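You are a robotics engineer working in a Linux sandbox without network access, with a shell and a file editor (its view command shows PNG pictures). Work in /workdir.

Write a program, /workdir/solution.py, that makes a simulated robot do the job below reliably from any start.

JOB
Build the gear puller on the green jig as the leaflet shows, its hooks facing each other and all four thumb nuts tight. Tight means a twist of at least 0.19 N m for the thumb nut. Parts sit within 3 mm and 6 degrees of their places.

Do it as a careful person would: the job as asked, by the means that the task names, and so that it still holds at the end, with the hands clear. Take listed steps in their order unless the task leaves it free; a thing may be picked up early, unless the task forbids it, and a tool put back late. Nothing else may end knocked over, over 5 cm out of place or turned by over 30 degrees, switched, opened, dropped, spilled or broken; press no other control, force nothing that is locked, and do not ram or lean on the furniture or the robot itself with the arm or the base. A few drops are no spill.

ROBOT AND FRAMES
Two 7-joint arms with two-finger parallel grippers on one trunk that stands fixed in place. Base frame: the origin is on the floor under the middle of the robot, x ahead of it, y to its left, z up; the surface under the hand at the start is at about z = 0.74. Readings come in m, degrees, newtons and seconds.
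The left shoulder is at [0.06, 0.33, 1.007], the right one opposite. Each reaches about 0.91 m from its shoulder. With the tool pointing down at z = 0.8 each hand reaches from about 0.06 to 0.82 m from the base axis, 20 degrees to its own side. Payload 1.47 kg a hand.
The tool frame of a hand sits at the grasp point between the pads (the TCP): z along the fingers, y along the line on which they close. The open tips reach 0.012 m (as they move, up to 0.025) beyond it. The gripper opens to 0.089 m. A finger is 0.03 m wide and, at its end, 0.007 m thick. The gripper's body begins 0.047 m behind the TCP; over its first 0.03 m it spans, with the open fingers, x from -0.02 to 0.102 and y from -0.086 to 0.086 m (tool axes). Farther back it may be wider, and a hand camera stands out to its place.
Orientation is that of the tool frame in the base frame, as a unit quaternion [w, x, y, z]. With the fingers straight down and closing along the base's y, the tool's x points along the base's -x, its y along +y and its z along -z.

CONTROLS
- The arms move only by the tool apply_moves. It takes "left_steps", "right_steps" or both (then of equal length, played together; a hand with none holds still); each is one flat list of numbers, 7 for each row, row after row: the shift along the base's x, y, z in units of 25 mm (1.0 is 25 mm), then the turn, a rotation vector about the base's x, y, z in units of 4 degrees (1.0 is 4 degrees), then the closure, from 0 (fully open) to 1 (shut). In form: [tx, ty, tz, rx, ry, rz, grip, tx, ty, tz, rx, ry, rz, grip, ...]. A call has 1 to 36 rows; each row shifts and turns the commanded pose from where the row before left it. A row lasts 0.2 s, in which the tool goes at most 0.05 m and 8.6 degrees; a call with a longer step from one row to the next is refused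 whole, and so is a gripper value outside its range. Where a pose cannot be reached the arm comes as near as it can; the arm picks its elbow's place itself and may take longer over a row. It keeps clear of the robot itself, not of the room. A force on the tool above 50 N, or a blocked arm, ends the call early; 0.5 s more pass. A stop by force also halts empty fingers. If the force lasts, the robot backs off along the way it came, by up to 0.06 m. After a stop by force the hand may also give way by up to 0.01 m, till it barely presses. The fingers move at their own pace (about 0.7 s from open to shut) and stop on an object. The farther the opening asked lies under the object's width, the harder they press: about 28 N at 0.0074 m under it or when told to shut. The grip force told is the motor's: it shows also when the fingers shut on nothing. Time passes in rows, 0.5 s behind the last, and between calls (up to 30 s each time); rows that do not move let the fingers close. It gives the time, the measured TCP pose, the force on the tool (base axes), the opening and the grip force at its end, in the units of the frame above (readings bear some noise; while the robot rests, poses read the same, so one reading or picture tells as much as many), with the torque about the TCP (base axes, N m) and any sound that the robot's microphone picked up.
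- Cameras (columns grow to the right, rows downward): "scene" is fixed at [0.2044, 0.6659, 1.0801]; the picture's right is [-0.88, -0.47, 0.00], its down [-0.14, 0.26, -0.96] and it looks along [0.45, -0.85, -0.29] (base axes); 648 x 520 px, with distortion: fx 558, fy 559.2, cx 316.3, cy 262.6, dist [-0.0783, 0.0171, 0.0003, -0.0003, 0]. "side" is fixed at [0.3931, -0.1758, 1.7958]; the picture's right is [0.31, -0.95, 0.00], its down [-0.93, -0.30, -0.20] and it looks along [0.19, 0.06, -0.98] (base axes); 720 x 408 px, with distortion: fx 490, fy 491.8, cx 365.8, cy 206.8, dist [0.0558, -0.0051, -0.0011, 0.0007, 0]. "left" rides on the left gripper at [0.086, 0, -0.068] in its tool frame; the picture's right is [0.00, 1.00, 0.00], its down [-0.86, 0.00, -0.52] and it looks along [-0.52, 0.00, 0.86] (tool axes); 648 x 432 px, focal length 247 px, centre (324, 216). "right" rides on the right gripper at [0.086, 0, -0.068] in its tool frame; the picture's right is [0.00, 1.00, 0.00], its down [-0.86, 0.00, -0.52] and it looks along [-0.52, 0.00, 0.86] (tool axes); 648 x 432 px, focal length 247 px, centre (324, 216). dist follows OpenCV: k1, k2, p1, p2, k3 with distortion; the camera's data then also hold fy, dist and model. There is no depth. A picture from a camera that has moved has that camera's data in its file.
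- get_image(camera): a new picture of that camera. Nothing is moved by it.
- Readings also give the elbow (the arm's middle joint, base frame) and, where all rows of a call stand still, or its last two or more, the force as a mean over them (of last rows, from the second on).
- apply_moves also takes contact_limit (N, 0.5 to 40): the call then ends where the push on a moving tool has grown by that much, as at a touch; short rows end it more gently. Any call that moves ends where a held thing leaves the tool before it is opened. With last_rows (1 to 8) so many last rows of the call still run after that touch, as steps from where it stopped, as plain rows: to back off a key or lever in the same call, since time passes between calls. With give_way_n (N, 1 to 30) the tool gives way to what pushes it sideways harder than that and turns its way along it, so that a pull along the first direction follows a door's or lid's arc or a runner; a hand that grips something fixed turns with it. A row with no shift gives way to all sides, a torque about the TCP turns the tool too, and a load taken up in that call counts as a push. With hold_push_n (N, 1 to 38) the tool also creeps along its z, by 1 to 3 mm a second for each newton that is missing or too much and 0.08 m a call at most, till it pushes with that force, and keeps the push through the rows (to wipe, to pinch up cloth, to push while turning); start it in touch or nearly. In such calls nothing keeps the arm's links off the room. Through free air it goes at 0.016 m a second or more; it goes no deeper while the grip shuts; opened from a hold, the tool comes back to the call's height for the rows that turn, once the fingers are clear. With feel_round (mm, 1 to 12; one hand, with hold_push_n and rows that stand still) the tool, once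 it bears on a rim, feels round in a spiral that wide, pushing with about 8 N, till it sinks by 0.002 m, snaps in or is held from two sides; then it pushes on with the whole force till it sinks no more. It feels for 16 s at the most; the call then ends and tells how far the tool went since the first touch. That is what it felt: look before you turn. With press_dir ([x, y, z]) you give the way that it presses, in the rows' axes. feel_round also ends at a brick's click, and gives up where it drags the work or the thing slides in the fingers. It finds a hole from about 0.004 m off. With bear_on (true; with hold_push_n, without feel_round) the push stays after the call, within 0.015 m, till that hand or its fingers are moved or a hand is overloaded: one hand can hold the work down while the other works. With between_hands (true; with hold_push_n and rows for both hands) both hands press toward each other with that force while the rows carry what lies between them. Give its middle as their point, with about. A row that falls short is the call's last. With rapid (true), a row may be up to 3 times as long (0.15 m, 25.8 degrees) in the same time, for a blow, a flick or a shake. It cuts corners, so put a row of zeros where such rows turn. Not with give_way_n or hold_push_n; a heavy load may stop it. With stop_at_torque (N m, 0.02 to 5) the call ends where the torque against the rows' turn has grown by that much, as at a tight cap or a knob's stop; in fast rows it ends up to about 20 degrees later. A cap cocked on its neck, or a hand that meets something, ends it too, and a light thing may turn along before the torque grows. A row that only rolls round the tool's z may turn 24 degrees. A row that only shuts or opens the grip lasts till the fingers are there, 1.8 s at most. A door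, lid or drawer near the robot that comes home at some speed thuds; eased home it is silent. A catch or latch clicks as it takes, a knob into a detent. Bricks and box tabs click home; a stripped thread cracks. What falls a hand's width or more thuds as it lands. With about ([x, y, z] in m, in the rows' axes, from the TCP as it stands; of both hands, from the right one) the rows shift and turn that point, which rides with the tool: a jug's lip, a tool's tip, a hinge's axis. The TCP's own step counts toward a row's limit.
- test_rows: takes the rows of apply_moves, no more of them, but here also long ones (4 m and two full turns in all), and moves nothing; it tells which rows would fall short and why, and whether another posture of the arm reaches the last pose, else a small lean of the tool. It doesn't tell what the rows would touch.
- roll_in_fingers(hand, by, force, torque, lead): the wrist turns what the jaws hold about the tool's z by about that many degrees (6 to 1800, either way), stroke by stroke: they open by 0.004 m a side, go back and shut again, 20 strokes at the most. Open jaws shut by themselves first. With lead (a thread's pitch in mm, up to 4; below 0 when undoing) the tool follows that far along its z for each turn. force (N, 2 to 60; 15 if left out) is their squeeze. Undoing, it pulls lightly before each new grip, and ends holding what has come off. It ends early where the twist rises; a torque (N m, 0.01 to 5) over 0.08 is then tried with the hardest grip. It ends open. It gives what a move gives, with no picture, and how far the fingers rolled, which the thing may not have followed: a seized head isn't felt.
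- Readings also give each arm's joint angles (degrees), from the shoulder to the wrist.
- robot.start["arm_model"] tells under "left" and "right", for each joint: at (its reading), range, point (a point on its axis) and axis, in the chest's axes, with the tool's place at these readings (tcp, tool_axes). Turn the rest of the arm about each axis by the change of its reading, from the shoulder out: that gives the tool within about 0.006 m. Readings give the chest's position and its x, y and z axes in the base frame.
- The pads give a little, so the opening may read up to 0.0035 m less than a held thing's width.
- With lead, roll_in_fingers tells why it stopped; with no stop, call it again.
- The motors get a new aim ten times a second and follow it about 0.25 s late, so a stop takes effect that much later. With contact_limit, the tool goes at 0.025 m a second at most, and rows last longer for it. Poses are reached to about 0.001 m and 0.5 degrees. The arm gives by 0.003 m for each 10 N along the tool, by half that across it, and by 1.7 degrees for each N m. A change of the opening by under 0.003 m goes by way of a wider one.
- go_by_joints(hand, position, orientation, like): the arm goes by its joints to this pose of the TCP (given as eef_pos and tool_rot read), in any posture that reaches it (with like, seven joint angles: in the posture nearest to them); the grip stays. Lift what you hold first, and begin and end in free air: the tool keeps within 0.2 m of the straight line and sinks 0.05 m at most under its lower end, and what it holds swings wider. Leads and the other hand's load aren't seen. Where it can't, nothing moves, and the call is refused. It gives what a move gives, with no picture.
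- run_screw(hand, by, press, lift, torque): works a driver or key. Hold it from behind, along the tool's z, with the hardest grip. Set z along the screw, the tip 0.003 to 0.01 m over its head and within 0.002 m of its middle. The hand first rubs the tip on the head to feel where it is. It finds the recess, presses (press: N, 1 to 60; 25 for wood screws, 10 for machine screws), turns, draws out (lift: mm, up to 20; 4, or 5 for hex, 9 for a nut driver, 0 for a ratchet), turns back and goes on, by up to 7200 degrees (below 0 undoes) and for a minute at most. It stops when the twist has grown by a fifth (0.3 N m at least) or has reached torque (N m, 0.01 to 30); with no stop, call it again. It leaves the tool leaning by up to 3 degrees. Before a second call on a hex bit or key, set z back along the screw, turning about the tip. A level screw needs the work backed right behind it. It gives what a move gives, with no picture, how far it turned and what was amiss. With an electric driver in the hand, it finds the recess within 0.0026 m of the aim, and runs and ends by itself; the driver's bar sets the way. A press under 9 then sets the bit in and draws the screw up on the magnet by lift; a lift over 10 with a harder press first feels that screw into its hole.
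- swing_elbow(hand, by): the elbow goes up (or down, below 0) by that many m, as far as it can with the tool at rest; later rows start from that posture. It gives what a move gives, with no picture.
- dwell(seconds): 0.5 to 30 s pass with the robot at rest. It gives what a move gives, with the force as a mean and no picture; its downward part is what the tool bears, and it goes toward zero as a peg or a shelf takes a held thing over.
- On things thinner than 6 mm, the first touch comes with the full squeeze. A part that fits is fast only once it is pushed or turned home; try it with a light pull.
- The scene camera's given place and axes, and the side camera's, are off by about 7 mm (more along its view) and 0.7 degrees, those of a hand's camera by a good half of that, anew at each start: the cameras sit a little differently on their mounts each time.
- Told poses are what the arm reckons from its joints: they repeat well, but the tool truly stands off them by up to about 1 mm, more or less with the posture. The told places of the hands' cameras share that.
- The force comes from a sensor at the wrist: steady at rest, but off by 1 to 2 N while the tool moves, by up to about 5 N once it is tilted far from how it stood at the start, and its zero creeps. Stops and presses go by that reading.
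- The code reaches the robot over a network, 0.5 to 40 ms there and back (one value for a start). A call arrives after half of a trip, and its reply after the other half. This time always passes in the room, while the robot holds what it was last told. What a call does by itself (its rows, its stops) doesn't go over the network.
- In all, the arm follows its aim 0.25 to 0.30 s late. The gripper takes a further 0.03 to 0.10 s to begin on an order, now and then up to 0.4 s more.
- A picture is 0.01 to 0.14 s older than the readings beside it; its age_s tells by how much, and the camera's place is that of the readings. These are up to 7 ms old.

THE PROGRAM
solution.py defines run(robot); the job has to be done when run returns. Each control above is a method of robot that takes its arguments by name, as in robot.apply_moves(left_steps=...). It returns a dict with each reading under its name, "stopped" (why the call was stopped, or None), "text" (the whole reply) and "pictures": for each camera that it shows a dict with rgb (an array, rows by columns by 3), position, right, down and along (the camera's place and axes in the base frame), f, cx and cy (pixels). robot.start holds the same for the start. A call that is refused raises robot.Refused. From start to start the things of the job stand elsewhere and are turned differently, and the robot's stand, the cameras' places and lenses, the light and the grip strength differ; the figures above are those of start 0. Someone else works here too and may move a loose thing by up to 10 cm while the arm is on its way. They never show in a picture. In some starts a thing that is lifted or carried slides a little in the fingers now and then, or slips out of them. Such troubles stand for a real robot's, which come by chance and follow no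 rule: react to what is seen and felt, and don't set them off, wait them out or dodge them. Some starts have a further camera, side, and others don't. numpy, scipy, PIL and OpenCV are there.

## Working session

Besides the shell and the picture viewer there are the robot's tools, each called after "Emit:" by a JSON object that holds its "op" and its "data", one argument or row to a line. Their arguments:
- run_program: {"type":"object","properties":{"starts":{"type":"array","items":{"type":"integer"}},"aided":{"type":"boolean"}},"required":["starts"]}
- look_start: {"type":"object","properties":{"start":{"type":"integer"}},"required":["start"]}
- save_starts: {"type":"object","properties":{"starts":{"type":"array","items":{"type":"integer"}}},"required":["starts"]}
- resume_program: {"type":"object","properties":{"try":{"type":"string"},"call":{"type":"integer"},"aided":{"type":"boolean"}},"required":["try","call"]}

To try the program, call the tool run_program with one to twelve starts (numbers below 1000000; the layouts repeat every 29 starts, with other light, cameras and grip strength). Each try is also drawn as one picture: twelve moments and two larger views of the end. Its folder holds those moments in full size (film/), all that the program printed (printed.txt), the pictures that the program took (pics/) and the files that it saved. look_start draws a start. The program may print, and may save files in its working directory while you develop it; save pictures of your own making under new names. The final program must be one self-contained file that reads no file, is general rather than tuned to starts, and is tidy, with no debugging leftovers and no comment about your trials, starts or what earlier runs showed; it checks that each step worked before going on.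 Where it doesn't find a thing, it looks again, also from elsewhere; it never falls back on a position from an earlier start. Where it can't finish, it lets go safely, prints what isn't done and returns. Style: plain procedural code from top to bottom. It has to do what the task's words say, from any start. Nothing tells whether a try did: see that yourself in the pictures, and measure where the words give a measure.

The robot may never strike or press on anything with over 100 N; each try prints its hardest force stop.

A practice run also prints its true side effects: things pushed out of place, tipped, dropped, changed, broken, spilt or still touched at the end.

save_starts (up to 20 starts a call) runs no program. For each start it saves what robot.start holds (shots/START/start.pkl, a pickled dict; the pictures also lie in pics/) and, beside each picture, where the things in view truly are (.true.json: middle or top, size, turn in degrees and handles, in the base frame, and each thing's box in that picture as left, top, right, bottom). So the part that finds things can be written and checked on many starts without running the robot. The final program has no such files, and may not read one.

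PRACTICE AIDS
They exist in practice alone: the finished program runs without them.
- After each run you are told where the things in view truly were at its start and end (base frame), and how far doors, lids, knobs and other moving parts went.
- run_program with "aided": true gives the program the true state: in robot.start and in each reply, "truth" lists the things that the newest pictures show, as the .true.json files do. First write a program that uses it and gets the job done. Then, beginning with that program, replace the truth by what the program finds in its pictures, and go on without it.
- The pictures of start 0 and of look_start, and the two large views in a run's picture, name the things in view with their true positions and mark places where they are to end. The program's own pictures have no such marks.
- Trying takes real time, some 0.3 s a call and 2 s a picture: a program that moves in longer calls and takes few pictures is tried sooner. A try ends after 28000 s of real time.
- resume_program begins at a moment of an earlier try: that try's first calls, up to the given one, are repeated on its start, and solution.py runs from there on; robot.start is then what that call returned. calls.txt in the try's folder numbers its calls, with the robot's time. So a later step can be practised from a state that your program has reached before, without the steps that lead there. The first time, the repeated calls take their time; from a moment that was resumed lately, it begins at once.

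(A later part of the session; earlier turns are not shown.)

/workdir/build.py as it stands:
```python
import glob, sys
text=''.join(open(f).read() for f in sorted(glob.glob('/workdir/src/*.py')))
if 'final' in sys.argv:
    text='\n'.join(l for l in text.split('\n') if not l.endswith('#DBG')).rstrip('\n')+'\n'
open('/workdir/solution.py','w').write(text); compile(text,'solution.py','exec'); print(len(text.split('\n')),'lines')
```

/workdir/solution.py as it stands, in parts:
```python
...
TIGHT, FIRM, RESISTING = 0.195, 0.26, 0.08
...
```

```bash
cd /workdir && cat src/g_stock.py src/h_handle.py
```

```text
# ---------------------------------------------------------------- taking stock

NEEDED = {"yoke": 1, "leg": 2, "nut": 4, "strap": 4, "bolt": 4}
LEAST_SCORE = {"yoke": 0.45, "leg": 0.45, "nut": 0.48, "strap": 0.42, "bolt": 0.4}
FIRST_SPOTS = np.array([(0.42, 0.33), (0.58, 0.33), (0.74, 0.33), (0.74, 0.11), (0.58, 0.11), (0.42, 0.11)])
OTHER_SPOTS = np.array([(0.35, 0.22), (0.5, 0.4), (0.66, 0.4), (0.84, 0.38), (0.84, 0.2), (0.66, 0.22), (0.5, 0.22),
                        (0.35, 0.04), (0.5, 0.04), (0.66, 0.04), (0.8, 0.04)])
NEAR_SPOTS = [[(-0.07, 0), (0.03, 0.06), (0.03, -0.06)], [(-0.12, 0.07), (-0.12, -0.07), (-0.02, 0), (0.1, 0)]]


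def look_over(job, hand, spots, height):
    """Pictures of each of the spots from above, with the fingers wide open."""
    pictures = []
    for x, y in spots:
        eye = np.clip(x, 0.42, 0.74)
        tool = pointing(0, 28 + np.degrees(np.arctan2(x - eye, height - TABLE)))
        set_opening(job, hand, WIDE_OPEN)
        travel(job, hand, drawn_in(job, hand, shifted(tool, (eye, y, height) - apply(tool, MOUNT[:3, 3])), 0))
        pictures.append(take_picture(job, hand))
    return pictures


def look_all_over(job, spots, height):
    return [picture for hand in HANDS for picture in look_over(job, hand, spots * [1, SIDE[hand]], height)]


def survey(job):
    """Looks over the whole table with both hands, and learns how their cameras sit."""
    pictures = []
    for hand in HANDS:
        straighten_arm(job, hand, parking(hand))
    for hand in HANDS:
        own = look_over(job, hand, FIRST_SPOTS * [1, SIDE[hand]], 1.02)
        job["mount"][hand], found = camera_mount(own)
        log(job, "mount", hand, found, (inverse(MOUNT) @ job["mount"][hand])[:3, 3] / MM)  #DBG
        for picture in own:
            set_mount(picture, job["mount"][hand])
        pictures += own
    return pictures


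def place_of(thing):
    return middle_of(thing["kind"], thing["pose"])


def points_of(thing):
    return apply(thing["pose"], SHAPES[thing["kind"]]["points"][::3])


def depths(points, things):
    """How deep each point lies in the table or in one of the things; below 0, how far outside it is."""
    solids = [solid @ inverse(thing["pose"]) for thing in things for solid in SHAPES[thing["kind"]]["solids"]]
    return np.max([TABLE - points[:, 2]] + [-(points @ solid[:, :3].T + solid[:, 3]).max(axis=1) for solid in solids], axis=0)


def coincides(thing, others):
    """Whether much of a thing's upper half lies in or on the others."""
    points = points_of(thing)
    return (depths(points[points[:, 2] >= np.median(points[:, 2])], others) > -1.5 * MM).mean() > 0.3


def lacking(job, kind):
    return NEEDED[family(kind)] - sum(family(part["kind"]) == family(kind) for part in job["seated"] + job["loose"])


def is_plausible(job, thing):
    """Whether something that looks like a part rests on what is there, and is neither a known thing nor inside one."""
    depth = depths(points_of(thing), everything(job))
    rests = depth.max() > -5 * MM or (thing["pose"][2, 3] == RAIL_TOP and not job["fixtures"])
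    pierced = family(thing["kind"]) == "bolt" and depths(points_of(job["jig"]), [thing]).max() > 2.2 * MM
    return rests and not pierced and (depth > 3 * MM).mean() < 0.15 and not coincides(thing, everything(job))


def add_parts(job, things, margin):
    """Adds the best of these things to the loose parts, as far as such parts are lacking and they score well by this margin."""
    def merit(thing):
        doubts = sum(other["kind"] == thing["kind"] and coincides(thing, [other]) for other in job["mistakes"])
        return thing["score"] - 0.08 * doubts - LEAST_SCORE[family(thing["kind"])]

    for thing in sorted(things, key=merit, reverse=True):
        if lacking(job, thing["kind"]) and merit(thing) > margin and is_plausible(job, thing):
            job["loose"].append(thing)
            log(job, "found", thing["kind"], thing["score"], show(thing["pose"]))  #DBG
        elif thing["score"] > 0.42 and job["reading"]["clock"] > 80 and not coincides(thing, job["seated"] + job["loose"]):  #DBG
            log(job, "   not", thing["kind"], thing["score"], show(thing["pose"]), is_plausible(job, thing))  #DBG


def work_place(job, near=None):
    """The window of the table round the jig where its parts may be, or the part of that near a place."""
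    x, y, _ = job["jig"]["pose"][:3, 3]
    low, high = np.array([0.23, y - 0.475]), np.array([x + 0.38, y + 0.47])
    if near is not None:
        low, high = np.maximum(low, np.minimum(near, high) - 0.17), np.minimum(high, np.maximum(near, low) + 0.17)
    return low[0], high[0], low[1], high[1]


def look_for(job, names, near=None):
    """Searches for the lacking parts of these names, however they lie: near a place first, then all over the table.

    Something that looks only a little like a part is taken for it when nothing better has turned up.
    """
    rounds, things = [(None, FIRST_SPOTS, 1.02, 0.03), (None, OTHER_SPOTS, 0.97, 0)], []
    if near is not None:
        rounds[:0] = [(near, near + np.array(spots), 0.97, margin) for spots, margin in zip(NEAR_SPOTS, (0.1, 0.05))]
    for middle, spots, height, margin in rounds:
        kinds = [kind for kind in LIES if family(kind) in names and lacking(job, kind)]
        if not kinds:
            return
        log(job, "LOOK", "ALL OVER" if middle is None else "NEAR", names, middle)  #DBG
        if middle is None:
            pictures = look_all_over(job, spots, height)
        else:
            pictures = look_over(job, "left" if middle[1] > 0 else "right", spots, height)
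        things += [thing for kind in kinds for thing in search(pictures, work_place(job, middle), kind, 12)]
        add_parts(job, things, margin)


def note_rest(job):
    """Takes note of the straps' rest, from the straps that lie on it."""
    straps = np.array([part["pose"][:3, 3] for part in job["loose"] if part["kind"] == "strap" and part["pose"][2, 3] == RAIL_TOP])
    if len(straps) > 1:
        along = np.linalg.svd(straps - straps.mean(axis=0))[2][0]
        job["fixtures"] = [{"kind": "rest", "pose": flat(*straps.mean(axis=0)[:2], TABLE, azimuth(along))}]


def find_jig(pictures):
    jigs = [jig for jig in search(pictures, (0.3, 0.9, -0.45, 0.45), "jig", 2, JIG_TOP) if jig["score"] > 0.45]
    return max(jigs, key=lambda jig: jig["score"], default=None)


def take_stock(job):
    """Finds the jig, the leaflet, the parts and the straps' rest. Gives whether the jig is there."""
    pictures = survey(job)
    job["jig"] = find_jig(pictures)
    if not job["jig"]:
        pictures += look_all_over(job, OTHER_SPOTS, 1.02)
        job["jig"] = find_jig(pictures)
    if not job["jig"]:
        return False
    job["leaflet"] = leaflet_foot(pictures, job["jig"]["pose"])
    log(job, "jig", job["jig"]["score"], show(job["jig"]["pose"]), "leaflet", show(job["leaflet"]))  #DBG
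    for picture in pictures:
        picture["leaflet"] = job["leaflet"]
    for name, count in NEEDED.items():
        kinds, floor = [kind for kind in LIES if family(kind) == name and kind not in FALLEN], RAIL_TOP if name == "strap" else TABLE
        add_parts(job, [thing for kind in kinds for thing in search(pictures, work_place(job), kind, 3 * count + 2, floor)], 0.05)
        note_rest(job)
    look_for(job, NEEDED)
    note_rest(job)
    return True


# ---------------------------------------------------------------- picking up, turning over and putting down


def neighbours(job, thing):
    return [(SHAPES[other["kind"]], other["pose"]) for other in everything(job)
            if other is not thing and length(place_of(other) - place_of(thing)) < 0.15]


def forget(job, part):
    job["loose"] = [other for other in job["loose"] if other is not part]


def check_place(job, picture, part):
    """Fits a loose part anew. Gives whether it lies as was thought; if it isn't there at all, it is searched for."""
    old, others = dict(part), neighbours(job, part)
    fits = [(*fit_thing([picture], kind, old["pose"] @ flat(0, 0, 0, more), (7, 4, 2, 1.5), others), kind)
            for kind in LIES if family(kind) == family(old["kind"]) for more in LOOKS[kind].get("close", [0])]
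    bonus = {kind: looks.get("favour", 0) - looks.get("handicap", 0) + 0.05 * (kind == old["kind"]) for kind, looks in LOOKS.items()}
    place, found, kind = max(fits, key=lambda item: item[1] + bonus[item[2]])
    log(job, "check", kind, found, [round(float(item[1]), 2) for item in fits], show(place), "was", old["kind"], show(old["pose"]), view=(kind, place))  #DBG
    if found < 0.34:
        forget(job, part)
        job["mistakes"].append(part)
        look_for(job, [family(kind)], place_of(part)[:2])
        return False
    part.update(kind=kind, pose=place)
    return kind == old["kind"] and length(place_of(part) - place_of(old)) < 4 * MM


def is_held(job, hold):
    return job["grip"][hold["hand"]] == 1 and opening_of(job, hold["hand"]) > hold["width"] - 5 * MM


def has_slid(job, picture, hold):
    """Looks whether the held part has slid or turned between the pads, and if so takes note of its new pose."""
    pads, kind = pose((0, 0, tip_reach(hold["width"]) - 0.006)), hold["part"]["kind"]

    def fit_from(start, spread, spans):
        def moved(values):
            return pads @ pose(start[:3] + values[:3], start[3:] + values[3:]) @ inverse(pads) @ hold["held"]

        term = (picture, SHAPES[kind], lambda v: inverse(picture["mount"]) @ moved(v), [picture["fingers"]])
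        values, found, _ = fit([term], spread, spans)
        return moved(values), found[0]

    _, before = fit_from(np.zeros(6), (0.3 * MM, 0.2 * MM, 0.3 * MM, 0.4, 0.4, 0.4), (2, 1.5))
    held, found = max((fit_from(np.array([0, 0, drop * MM, 0, pitch, 0]), (3 * MM, 0.4 * MM, 3 * MM, 2, 6, 2), (7, 4, 2, 1.5))
                       for drop, pitch in product((0, 6), (0, 12, -12))), key=lambda item: item[1])
    shown = visible_edges(picture, SHAPES[kind], inverse(picture["mount"]) @ held, [picture["fingers"]])
    new, old = (to_pixels(picture, apply(inverse(picture["mount"]) @ frame, SHAPES[kind]["points"][shown])) for frame in (held, hold["held"]))
    shift = np.percentile(np.linalg.norm(new - old, axis=1), 75) if len(shown) else 0
    slid = shift > 4 and found > max(0.33, before * (2 if kind in ("bolt", "nut") else 1.35))
    log(job, "SLID" if slid else "held", kind, before, found, shift, show(held), "was", show(hold["held"]), "op", opening_of(job, hold["hand"]) / MM, view=(kind, picture["tool"] @ held))  #DBG
    if slid:
        hold["held"] = held
    return slid


def let_go(job, hand, opening, rise=0.04):
    work_fingers(job, hand, opening)
    lift(job, hand, rise)


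def grip_at(job, hand, tool, grasp):
    """Lowers the open fingers to a grasp, feeling for the floor if they have to come near it, and shuts them."""
    feel_floor = 0 < grasp["low"] < MM
    if lower(job, hand, raised(tool, 0.004 * feel_floor), 0.005, 5) > 2 * MM:
        return False
    if feel_floor:
        floor = lower(job, hand, raised(tool, -0.005), 0.0007, 2) - 0.005
        log(job, "touch", floor / MM)  #DBG
        send(job, hand, [raised(tool, np.clip(floor, -0.002, 0.002) + 0.0008)])
    work_fingers(job, hand, 0)
    return -2.5 * MM < opening_of(job, hand) - grasp["width"] < (2.5 if grasp["use"] == "seat" else 5) * MM


def pick(job, plan):
    """Takes a part as planned and lifts it. Gives the hold, or None if the fingers didn't get it."""
    part, hand, grasp = plan["part"], plan["hand"], plan["grasp"]
    planned, hover = part["pose"] @ grasp["tool"], max(0.04, TABLE + 0.056 - part["pose"][2, 3] - max(grasp["low"], 0))
    log(job, "PICK", part["kind"], hand, plan["direct"], plan["cost"], show(planned), plan["opening"], grasp["low"])  #DBG
    set_opening(job, hand, max(plan["opening"], 0.06))
    if not travel(job, hand, raised(planned, hover)):
        part.setdefault("failed", []).append(planned)
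        return None
    if not check_place(job, take_picture(job, hand), part):
        return None
    tool = part["pose"] @ grasp["tool"]
    if part["kind"] == "bolt":
        tool = swung(tool, part["pose"][:3, 3], turn_between(tool, planned)[2])
    work_fingers(job, hand, plan["opening"])
    if not grip_at(job, hand, tool, grasp):
        log(job, "MISSED", opening_of(job, hand))  #DBG
        let_go(job, hand, plan["opening"], hover)
        part.setdefault("failed", []).append(planned)
        return None
    forget(job, part)
    x, _, z = (inverse(tool_of(job, hand)) @ tool)[:3, 3]
    sag = 2 * length((apply(tool, (0, 0, tip_reach(grasp["width"]) - 0.008)) - place_of(part))[:2])
    lift(job, hand, hover)
    return {"part": dict(part), "hand": hand, "width": grasp["width"], "sag": sag,
            "held": pose((x, 0, z)) @ inverse(tool) @ part["pose"]}


def carry(job, hold, target):
    """Takes a held part over everything on the table until the tool is at the target. Gives whether it got there."""
    hand, corners = hold["hand"], SHAPES[hold["part"]["kind"]]["corners"]
    hanging = max(tool[2, 3] - apply(tool @ hold["held"], corners)[:, 2].min() for tool in (job["aim"][hand], target))
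    way = crossing(job, hand, target, TABLE + 0.06 + hanging + hold["sag"])
    return is_held(job, hold) and move(job, hand, *way, target) and is_held(job, hold)


def put_down(job, hold, step):
    """Leaves a held part on the table where it is easy to take again. Gives whether it got there."""
    hand, part = hold["hand"], hold["part"]
    place, opening = plan_put_down(job, hold, step)
    tool = tool_to_leave(hold, place)
    log(job, "PUT DOWN", part["kind"], show(place), show(tool))  #DBG
    if not carry(job, hold, raised(tool, 0.03)):
        return False
    if lower(job, hand, raised(tool, 0.006), 0.004, 6) < 2 * MM and is_held(job, hold):
        lower(job, hand, raised(tool, -0.005), 0.001, 3)
    log(job, "touch", (tool_of(job, hand) - tool)[2, 3] / MM)  #DBG
    let_go(job, hand, opening)
    job["loose"].append({"kind": part["kind"], "pose": place, "moves": part.get("moves", 0) + 1})
    return True


def hand_over(job, hold, held, wanted):
    """Turns a part over by passing it to the other hand. If that hand misses it, the hold stays as it was."""
    giver, taker, tools = hold["hand"], OTHER_HAND[hold["hand"]], meeting(hold["hand"], held, wanted)
    if not tools or not carry(job, hold, tools[0]):
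        return
    back, width = pose((0, 0, -0.06)), TAKING_OVER[family(wanted)][0]["width"]
    set_opening(job, taker, width + 0.018)
    if move(job, taker, tools[1] @ back) and not glide(job, taker, tools[1], step=0.01):
        work_fingers(job, taker, 0)
        log(job, "TAKEN", opening_of(job, taker))  #DBG
        if abs(opening_of(job, taker) - width) < 4 * MM:
            hold.update(hand=taker, width=width, held=inverse(tools[1]) @ tools[0] @ held)
            hold["part"]["kind"] = wanted
    free = OTHER_HAND[hold["hand"]]
    work_fingers(job, free, width + 0.018)
    glide(job, free, job["aim"][free] @ back, step=0.015)
    park(job, free)


def turn_over(job, hold, wanted, grasp):
    """Gets a held part the right way up: a lying one just by the way it is put down, any other with both hands."""
    kind = hold["part"]["kind"]
    held = hold["held"] @ flat(0, 0, 0, grasp["side"] * (kind == "upturned nut")) @ LIES[kind] @ inverse(LIES[wanted])
    if kind.startswith("lying"):
        hold["held"], hold["part"]["kind"] = held, wanted
    else:
        hand_over(job, hold, held, wanted)
```

```bash
cd /workdir && cat src/i_seat.py src/z_debug.py
```

```text
# ---------------------------------------------------------------- seating parts on the jig

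def refit_jig(job, picture, hold):
    """Fits the jig and what is seated on it anew, as this hand sees it from here."""
    jig = job["jig"]["pose"]
    things = [job["jig"]] + job["seated"]
    covers = [(SHAPES[thing["kind"]], picture["view"] @ thing["pose"]) for thing in things]
    in_hand = [picture["fingers"], (SHAPES[hold["part"]["kind"]], inverse(picture["mount"]) @ hold["held"])]

    def change(values):
        return jig @ flat(values[0], values[1], 0, values[2]) @ inverse(jig)

    terms = [(picture, SHAPES[thing["kind"]], lambda v, at=thing["pose"]: picture["view"] @ change(v) @ at,
              in_hand + covers[:number] + covers[number + 1:]) for number, thing in enumerate(things)]
    values, found, _ = fit(terms, (2 * MM, 2 * MM, 0.5))
    for thing in things:
        thing["pose"] = change(values) @ thing["pose"]
    log(job, "jig", found, show(job["jig"]["pose"]), view=[(t["kind"], t["pose"]) for t in things])  #DBG


def sink(job, hold, tool, allowed):
    """Lowers a held part onto its seat, feeling round for the way in if it stops high. Gives how high it stays."""
    hand = hold["hand"]
    high = lower(job, hand, raised(tool, -0.004), 0.0015, 4) - 0.004
    log(job, "down", (tool_of(job, hand) - tool)[:3, 3] / MM)  #DBG
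    if high > allowed and is_held(job, hold):
        send(job, hand, [job["aim"][hand]] * 3, hold_push_n=8, feel_round=2 if high < 0.0045 else 3, press_dir=[0, 0, -1])
        log(job, "FELT", [l for l in job["reading"]["text"].split("\n") if not l.startswith(("left_", "right_", "chest", "truth"))])  #DBG
        job["aim"][hand] = tool_of(job, hand)
        lift(job, hand, 0.002)
        high = lower(job, hand, raised(job["aim"][hand], (tool - job["aim"][hand])[2, 3] - 0.004), 0.0015, 4) - 0.004
        log(job, "down", (tool_of(job, hand) - tool)[:3, 3] / MM)  #DBG
    return high


def looks_seated(job, hand, part):
    """Whether a part that has been let go of is seen on its seat, from where the hand is or else from elsewhere."""
    for away in (None, (-0.04, 0), (0, 0.05 * SIDE[hand])):
        picture = take_picture(job, hand) if away is None else look_over(job, hand, [place_of(part)[:2] + away], 0.97)[0]
        place, found = fit_thing([picture], part["kind"], part["pose"], others=neighbours(job, part))
        log(job, "seated", part["kind"], found, show(inverse(part["pose"]) @ place), view=(part["kind"], place))  #DBG
        if found > 0.34 and length(middle_of(part["kind"], place) - place_of(part)) < 3 * MM:
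            return True
    return False


def seat_part(job, hold, step):
    """Puts a held part on its seat and lets go. Gives whether it is there; if not, it is still held or has been lost.

    A nut that slides down its bolt without meeting the thread is upside down.
    """
    hand, part, seat, depth = hold["hand"], hold["part"], step["seat"], step["depth"]
    allowed = 0.0087 if part["kind"] == "nut" else 0.002
    for _ in range(4):
        cost, place, opening = best_seating(relief(job), hand, part["kind"], job["jig"]["pose"] @ seat, hold["held"], hold["width"])
        on_jig = inverse(job["jig"]["pose"]) @ place
        log(job, "SEAT", part["kind"], cost, show(place @ inverse(hold["held"])))  #DBG
        if cost == np.inf or not carry(job, hold, raised(place @ inverse(hold["held"]), depth + 0.009)):
            return False
        picture = take_picture(job, hand)
        if has_slid(job, picture, hold):
            continue
        refit_jig(job, picture, hold)
        tool = job["jig"]["pose"] @ on_jig @ inverse(hold["held"])
        send(job, hand, [raised(tool, depth + rise) for rise in (0.007, 0.005, 0.003)])
        high = sink(job, hold, tool, allowed) if is_held(job, hold) else np.inf
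        if not is_held(job, hold):
            return False
        if part["kind"] == "nut" and high < 0.004:
            part["kind"] = "upturned nut"
            lift(job, hand, depth + 0.009 - high)
            return False
        if high < max(allowed, depth - 0.006):
            part = {**part, "pose": job["jig"]["pose"] @ on_jig}
            if part["kind"] == "nut":
                part["tight"] = screw_down(job, hold, part["pose"], high)
            let_go(job, hand, opening)
            if not looks_seated(job, hand, part):
                return False
            job["seated"].append(part)
            return True
        lift(job, hand, depth + 0.009 - high)
        if part["kind"] == "bolt":
            hold["held"] = hold["held"] @ flat(0, 0, 0, 20)
    return False


# ---------------------------------------------------------------- screwing the nuts down

NUT_GAP = 0.031
RESISTING, SNUG, TIGHT, FIRM = 0.08, 0.13, 0.195, 0.26


def stroke_for(job, hold, place):
    """The longest clockwise stroke about a nut that the arm has room for: the tool's pose at its start, and its angle."""
    hand, axis, points = hold["hand"], place[:3, 3], gripper_points(NUT_GAP, hold["width"])
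    maps, tool, room = relief(job), place @ inverse(hold["held"]), {1: 0, -1: 0}
    for sense in room:
        while room[sense] < 330 and tool_cost(maps, hand, swung(tool, axis, sense * (room[sense] + 6)), points) < np.inf:
            room[sense] += 6
    return {"hand": hand, "axis": axis, "start": swung(tool, axis, room[1]), "angle": room[1] + room[-1],
            "pace": 24 if tool[2, 2] < -0.998 else 8}


def twist(job, stroke, end, pace, lead=0.0, **options):
    """Turns the tool about the nut to an angle of its stroke, sinking by lead a turn. Gives whether a torque stopped it."""
    def angle_now():
        return (azimuth(stroke["start"][:, 0]) - azimuth(job["aim"][stroke["hand"]][:, 0]) + 15) % 360 - 15

    begin = angle_now()
    angles = np.linspace(begin, end, int(abs(end - begin) / pace) + 2)[1:]
    poses = [raised(swung(stroke["start"], stroke["axis"], -angle), max(stroke["high"] - lead * (angle - begin) / 360, -MM))
             for angle in angles]
    stopped = send(job, stroke["hand"], poses, rapid=pace > 8, **options)
    stroke["high"] -= lead * (angle_now() - begin) / 360
    return "torque" in (stopped or "")


def regrip(job, stroke, back_to):
    """Opens, turns back and grips the nut again. Gives the twist that the new grip itself puts on it."""
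    hand = stroke["hand"]
    work_fingers(job, hand, NUT_GAP)
    twist(job, stroke, back_to, stroke["pace"])
    free = job["reading"][hand + "_moment"][2]
    work_fingers(job, hand, 0)
    return job["reading"][hand + "_moment"][2] - free


def tighten(job, stroke, goal, pace):
    """One slow stroke with a new grip. Gives whether the nut stood up to this twist before the pads slipped."""
    end = min(stroke["angle"], 150)
    preload = regrip(job, stroke, max(end - 12 * pace, 0))
    felt = twist(job, stroke, end, pace, stop_at_torque=round(goal - min(preload, 0.1), 3))
    log(job, "tighten", goal, preload, felt, nut_truth(job, stroke))  #DBG
    return felt


def screw_down(job, hold, place, high):
    """Runs a nut down from the bolt's tip and tightens it. Gives whether it is felt to be tight.

    A weak grip slips before the nut is firm, but each such stroke takes it a little further.
    """
    stroke, firm = {**stroke_for(job, hold, place), "high": high}, 0
    log(job, "STROKE", stroke["angle"], stroke["pace"])  #DBG
    for _ in range(60):
        resists = twist(job, stroke, stroke["angle"], stroke["pace"], THREAD_PITCH * MM, stop_at_torque=RESISTING)
        if not is_held(job, hold):
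            return False
        log(job, "stroke", resists, stroke["high"] / MM, nut_truth(job, stroke))  #DBG
        if (resists and stroke["high"] < 0.001) or stroke["high"] < -0.005:
            break
        regrip(job, stroke, 0)
    if not any(tighten(job, stroke, SNUG, 3) for _ in range(15)):
        return False
    for _ in range(9):
        firm += tighten(job, stroke, FIRM, 3)
        if firm == 2:
            return True
    return any(tighten(job, stroke, TIGHT, 2) for _ in range(12))


# ---------------------------------------------------------------- the job

def leaflet_steps():
    """The leaflet's steps in order: the kind of part, its seat on the jig, and how deep it sinks to get there."""
    def step(kind, point, side, z, yaw=0.0):
        depth = BOLT_HEAD if kind == "bolt" else BOLT_LENGTH - BOLT_HEAD - z
        return {"kind": kind, "seat": flat(point[0] * MM, side * point[1] * MM, z * MM, side * yaw), "depth": depth * MM}

    def straps(z):
        return [step("strap", (FAR_POCKET + NEAR_POCKET) / 2, side, z, azimuth(FAR_POCKET - NEAR_POCKET)) for side in (1, -1)]

    pockets = list(product((FAR_POCKET, NEAR_POCKET), (1, -1)))
    return ([step("bolt", point, side, -BOLT_HEAD, 30) for point, side in pockets]
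            + straps(0)
            + [step("yoke", FAR_POCKET, 0, STRAP_THICK)]
            + [step(hand + " leg", NEAR_POCKET, side, STRAP_THICK, -1.8) for hand, side in SIDE.items()]
            + straps(STRAP_THICK + LEG_THICK)
            + [step("nut", point, side, 2 * STRAP_THICK + LEG_THICK) for point, side in pockets])


def plans_for(job, steps):
    """Plans that serve the first of the steps, the most pressing first.

    Before the yoke goes on, parts are moved that would end up under its spindle. A part that has fallen over or onto
    something comes before those that lie ready.
    """
    wanted = steps[0]["kind"]
    parts = [part for part in job["loose"] if family(part["kind"]) == family(wanted) and len(part.get("failed", [])) < 4]
    if wanted == "yoke":
        yoke = apply(job["jig"]["pose"] @ steps[0]["seat"], SHAPES["yoke"]["points"])
        for part in job["loose"]:
            if part["kind"] != "yoke" and cdist(points_of(part)[:, :2], yoke[:, :2]).min() < 0.015:
                step = min(steps, key=lambda step: (step["kind"] != part["kind"], family(step["kind"]) != family(part["kind"])))
                yield plan_fetch(job, [part], step, only_move=True)
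    astray = [[part] for part in parts if part["kind"] in FALLEN or part["pose"][2, 3] not in (TABLE, RAIL_TOP)]
    ready = [part for part in parts if part["kind"] == wanted]
    for group in astray + ([ready] if ready else [[part] for part in parts]):
        yield plan_fetch(job, group, steps[0])


def do_step(job, steps):
    """Fetches a part for the first of the steps and seats it, with as many tries as are sensible. Gives whether it is seated."""
    looks_left = 3
    for _ in range(24):
        plan = next((plan for plan in plans_for(job, steps) if plan["cost"] < np.inf), None)
        if not plan:
            log(job, "NO PLAN")  #DBG
            if not looks_left:
                return False
            looks_left -= 1
            look_anew(job, family(steps[0]["kind"]))
            continue
        hold, step = pick(job, plan), plan["step"]
        if not hold:
            continue
        if plan["direct"] and hold["part"]["kind"] != step["kind"]:
            turn_over(job, hold, step["kind"], plan["grasp"])
        elif plan["direct"] and seat_part(job, hold, step):
            return True
        if not (is_held(job, hold) and put_down(job, hold, step)):
            log(job, "LOST", step["kind"])  #DBG
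            where = job["aim"][hold["hand"]][:2, 3]
            release(job, hold["hand"])
            look_for(job, [family(step["kind"])], where)
    return False


def look_anew(job, name):
    """Doubts what is known of the loose parts of this name, and searches for them again."""
    parts = [part for part in job["loose"] if family(part["kind"]) == name]
    for part in parts:
        forget(job, part)
        job["mistakes"].append(part)
    look_for(job, [name], place_of(parts[0])[:2] if parts else None)


def release(job, hand):
    """Sets down whatever the shut fingers still hold, right where they are, and opens them."""
    job["aim"][hand] = tool_of(job, hand)
    if job["grip"][hand] == 1:
        send(job, hand, [job["aim"][hand]] * 3)
        if opening_of(job, hand) > 3 * MM:
            lower(job, hand, raised(job["aim"][hand], TABLE - job["aim"][hand][2, 3]), 0.003, 4)
        let_go(job, hand, opening_of(job, hand) + 0.008, 0.02)


def run(robot):
    job = {"robot": robot, "reading": robot.start, "grip": dict.fromkeys(HANDS, 0.0), "mount": dict.fromkeys(HANDS, MOUNT),
           "leaflet": flat(2, 0, TABLE), "fixtures": [], "seated": [], "loose": [], "mistakes": []}
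    job["aim"] = {hand: tool_of(job, hand) for hand in HANDS}
    steps = leaflet_steps()
    try:
        if take_stock(job):
            while steps and do_step(job, steps):
                steps.pop(0)
    except robot.Refused as refusal:
        print("Stopped early:", refusal)
    for hand in HANDS:
        release(job, hand)
        park(job, hand)
    loose_nuts = sum(not part.get("tight", True) for part in job["seated"])
    if steps:
        print("Not done: these parts aren't in place:", ", ".join(step["kind"] for step in steps))
    if loose_nuts:
        print("Not done: the full twist wasn't felt on", loose_nuts, "of the nuts.")


import pickle  #DBG
def fmt(v):  #DBG
    if isinstance(v, (float, np.floating)): return "%.3g" % v  #DBG
    if isinstance(v, np.ndarray): return "[" + " ".join("%.2f" % x if abs(x) < 1 else "%.1f" % x for x in v.ravel()) + "]"  #DBG
    return str(v)  #DBG
def show(T):  #DBG
    z = T[:3, 2] * (1 if T[2, 2] > 0 else -1)  #DBG
    return "(%.1f %.1f %.1f y%.1f t%.1f,%.1f)" % (*T[:3, 3] / MM, azimuth(T[:, 0]), *np.degrees(np.arcsin(z[:2])))  #DBG
def log(job, *words, view=None):  #DBG
    line = "%6.1f #%d " % (job["reading"].get("clock", 0), job.get("shots", 0) - 1) + " ".join(map(fmt, words))  #DBG
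    open("log.txt", "a").write(line + "\n")  #DBG
    if view is not None: pickle.dump(("view", job["shots"] - 1, line, view), open("meta.pkl", "ab"))  #DBG
def log_reply(job, hand, what):  #DBG
    r = job["reading"]  #DBG
    extra = {k: v for k, v in r.items() if not k.startswith(("left_", "right_", "chest")) and k not in ("text", "pictures", "clock", "stopped", "truth") and "joints allow" not in k}  #DBG
    log(job, "   .", hand[0], what, show(tool_of(job, hand)), "F", np.array(r[hand + "_force"]), "M", np.array(r[hand + "_moment"]), "op %.1f" % (r[hand + "_opening"] / MM), r[hand + "_finger_force"], (r["stopped"] or "")[:60], [k for k in extra if "stopped in" not in k] and extra or "", held_truth(job, hand))  #DBG
def log_picture(job, hand, picture):  #DBG
    job["shots"] = job.get("shots", 0) + 1  #DBG
    pickle.dump(("picture", job["shots"] - 1, hand, {k: picture[k] for k in ("tool", "opening", "mount", "f", "centre")}, job["truth"]), open("meta.pkl", "ab"))  #DBG
def nut_truth(job, stroke):  #DBG
    T = job["reading"].get("truth") or []  #DBG
    return [(t["name"][-4:], t["yaw"], t["centre"][2]) for t in T if length(np.array(t["centre"][:2]) - stroke["axis"][:2]) < .005]  #DBG
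def held_truth(job, hand):  #DBG
    T = job["reading"].get("truth") or []; tool = tool_of(job, hand)  #DBG
    T = [t for t in T if length(np.array(t["centre"]) - apply(tool, (0, 0, .025))) < .05 and t["name"].split()[-1] in ("bolt", "nut", "strap", "yoke", "leg")]  #DBG
    if job["grip"][hand] < 1 or not T: return ""  #DBG
    t = min(T, key=lambda t: length(np.array(t["centre"]) - apply(tool, (0, 0, .025))))  #DBG
    return "HT %s %.1f %.1f %.1f %d %.0f" % (t["name"].split()[-1], *apply(inverse(tool), t["centre"]) / MM, t["tilt"], wrapped(t["yaw"] - azimuth(tool[:, 0])))  #DBG
```

```bash
cd /workdir && python3 - <<'E'
s=open('exp_drop.py').read()
s=s.replace('''stop_at_torque=RESISTING)
    return True''','''stop_at_torque=RESISTING)
    place[2, 3] += stroke["high"]
    return True''')
open('exp_drop.py','w').write(s)
E
python3 build.py && cat exp_drop.py >> solution.py && python3 -c "compile(open('solution.py').read(),'s','exec')"; cat logv.sh look.py drops.py
```

```text
1658 lines
#!/bin/bash
# logv.sh RUN from to [all]
awk -v a=$2 -v b=$3 '/^ *[0-9]+\.[0-9] #/ && $1>=a && $1<=b' runs/$1/log.txt | { [ -z "$4" ] && grep -v '    \. ' || cat; } | sed 's/ t-\?0.0,-\?0.0//g' | cut -c1-${W:-200}
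# look.py RUN ids... : tiles with logged overlays ; rN = raw crop; fN = full picture
exec(open('off.py').read())
get,views=load_run(sys.argv[1]); ims=[]; size=320
for a in sys.argv[2:]:
    if a[0]=='f': ims.append(cv2.putText((255*(get(int(a[1:]))['rgb']/255.)**.75).astype(np.uint8),a,(2,14),0,.5,(255,0,0),1)); continue
    if a[0]=='r': ims.append(tile(get(int(a[1:])),[],a,size,170)); continue
    lo,hi=(list(map(int,a.split('-')))*2)[:2] if '-' not in a else map(int,a.split('-'))
    for i,line,items in views:
        if lo<=i<=hi: ims.append(tile(get(i),items,' '.join(line.split()[1:5])[:30],size))
sheet(ims,min(len(ims),6 if ims[0].shape[1]<400 else 3),'m')
exec(open('off.py').read())
import os,re
ims=[]
for r in sorted(os.listdir('runs')):
    if not r.startswith(tuple(sys.argv[1:])) or not os.path.exists('runs/%s/meta.pkl'%r): continue
    L=open('runs/%s/log.txt'%r).read().split('\n'); get=None
    for i,l in enumerate(L):
        if ' LOST ' in l:
            fam=l.split()[-1]; n=int(l.split()[1][1:])
            if get is None: get,views=load_run(r)
            f=next((x for x in L[i:] if ' found ' in x or ' PICK ' in x),'')
            T=get(min(n+3,get.count-1))['truth'] or get(min(n+2,get.count-1))['truth'] or []
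            txt=''
            if 'found' in f:
                w=re.search(r'\(([-\d.]+) ([-\d.]+) ([-\d.]+)',f); c=np.array([float(x) for x in w.groups()])*MM
                TT=[t for k in range(1,4) for t in (get(min(n+k,get.count-1))['truth'] or []) if t['name'].endswith(fam)]
                if TT:
                    t=min(TT,key=lambda t:length(np.array(t['centre'])-c)); txt='TRUE %s tilt %s yaw %s'%(t['centre'],t['tilt'],t['yaw'])
                    V=best_views([get(n+k) for k in range(1,4)],np.array(t['centre']))
                    if V:
                        p=V[0]; u=to_pixels(p,apply(p['view'],t['centre'])); im=overlay(p,[],u,170,170,240/170); ims.append(cv2.putText(cv2.resize(im,(240,240)),'%s #%d'%(r[-7:],n),(2,14),0,.5,(255,0,0),1))
            print(r,l.split()[0],'#%d'%n,' '.join(f.split()[2:])[:62],txt)
sheet(ims,8,'m')
```

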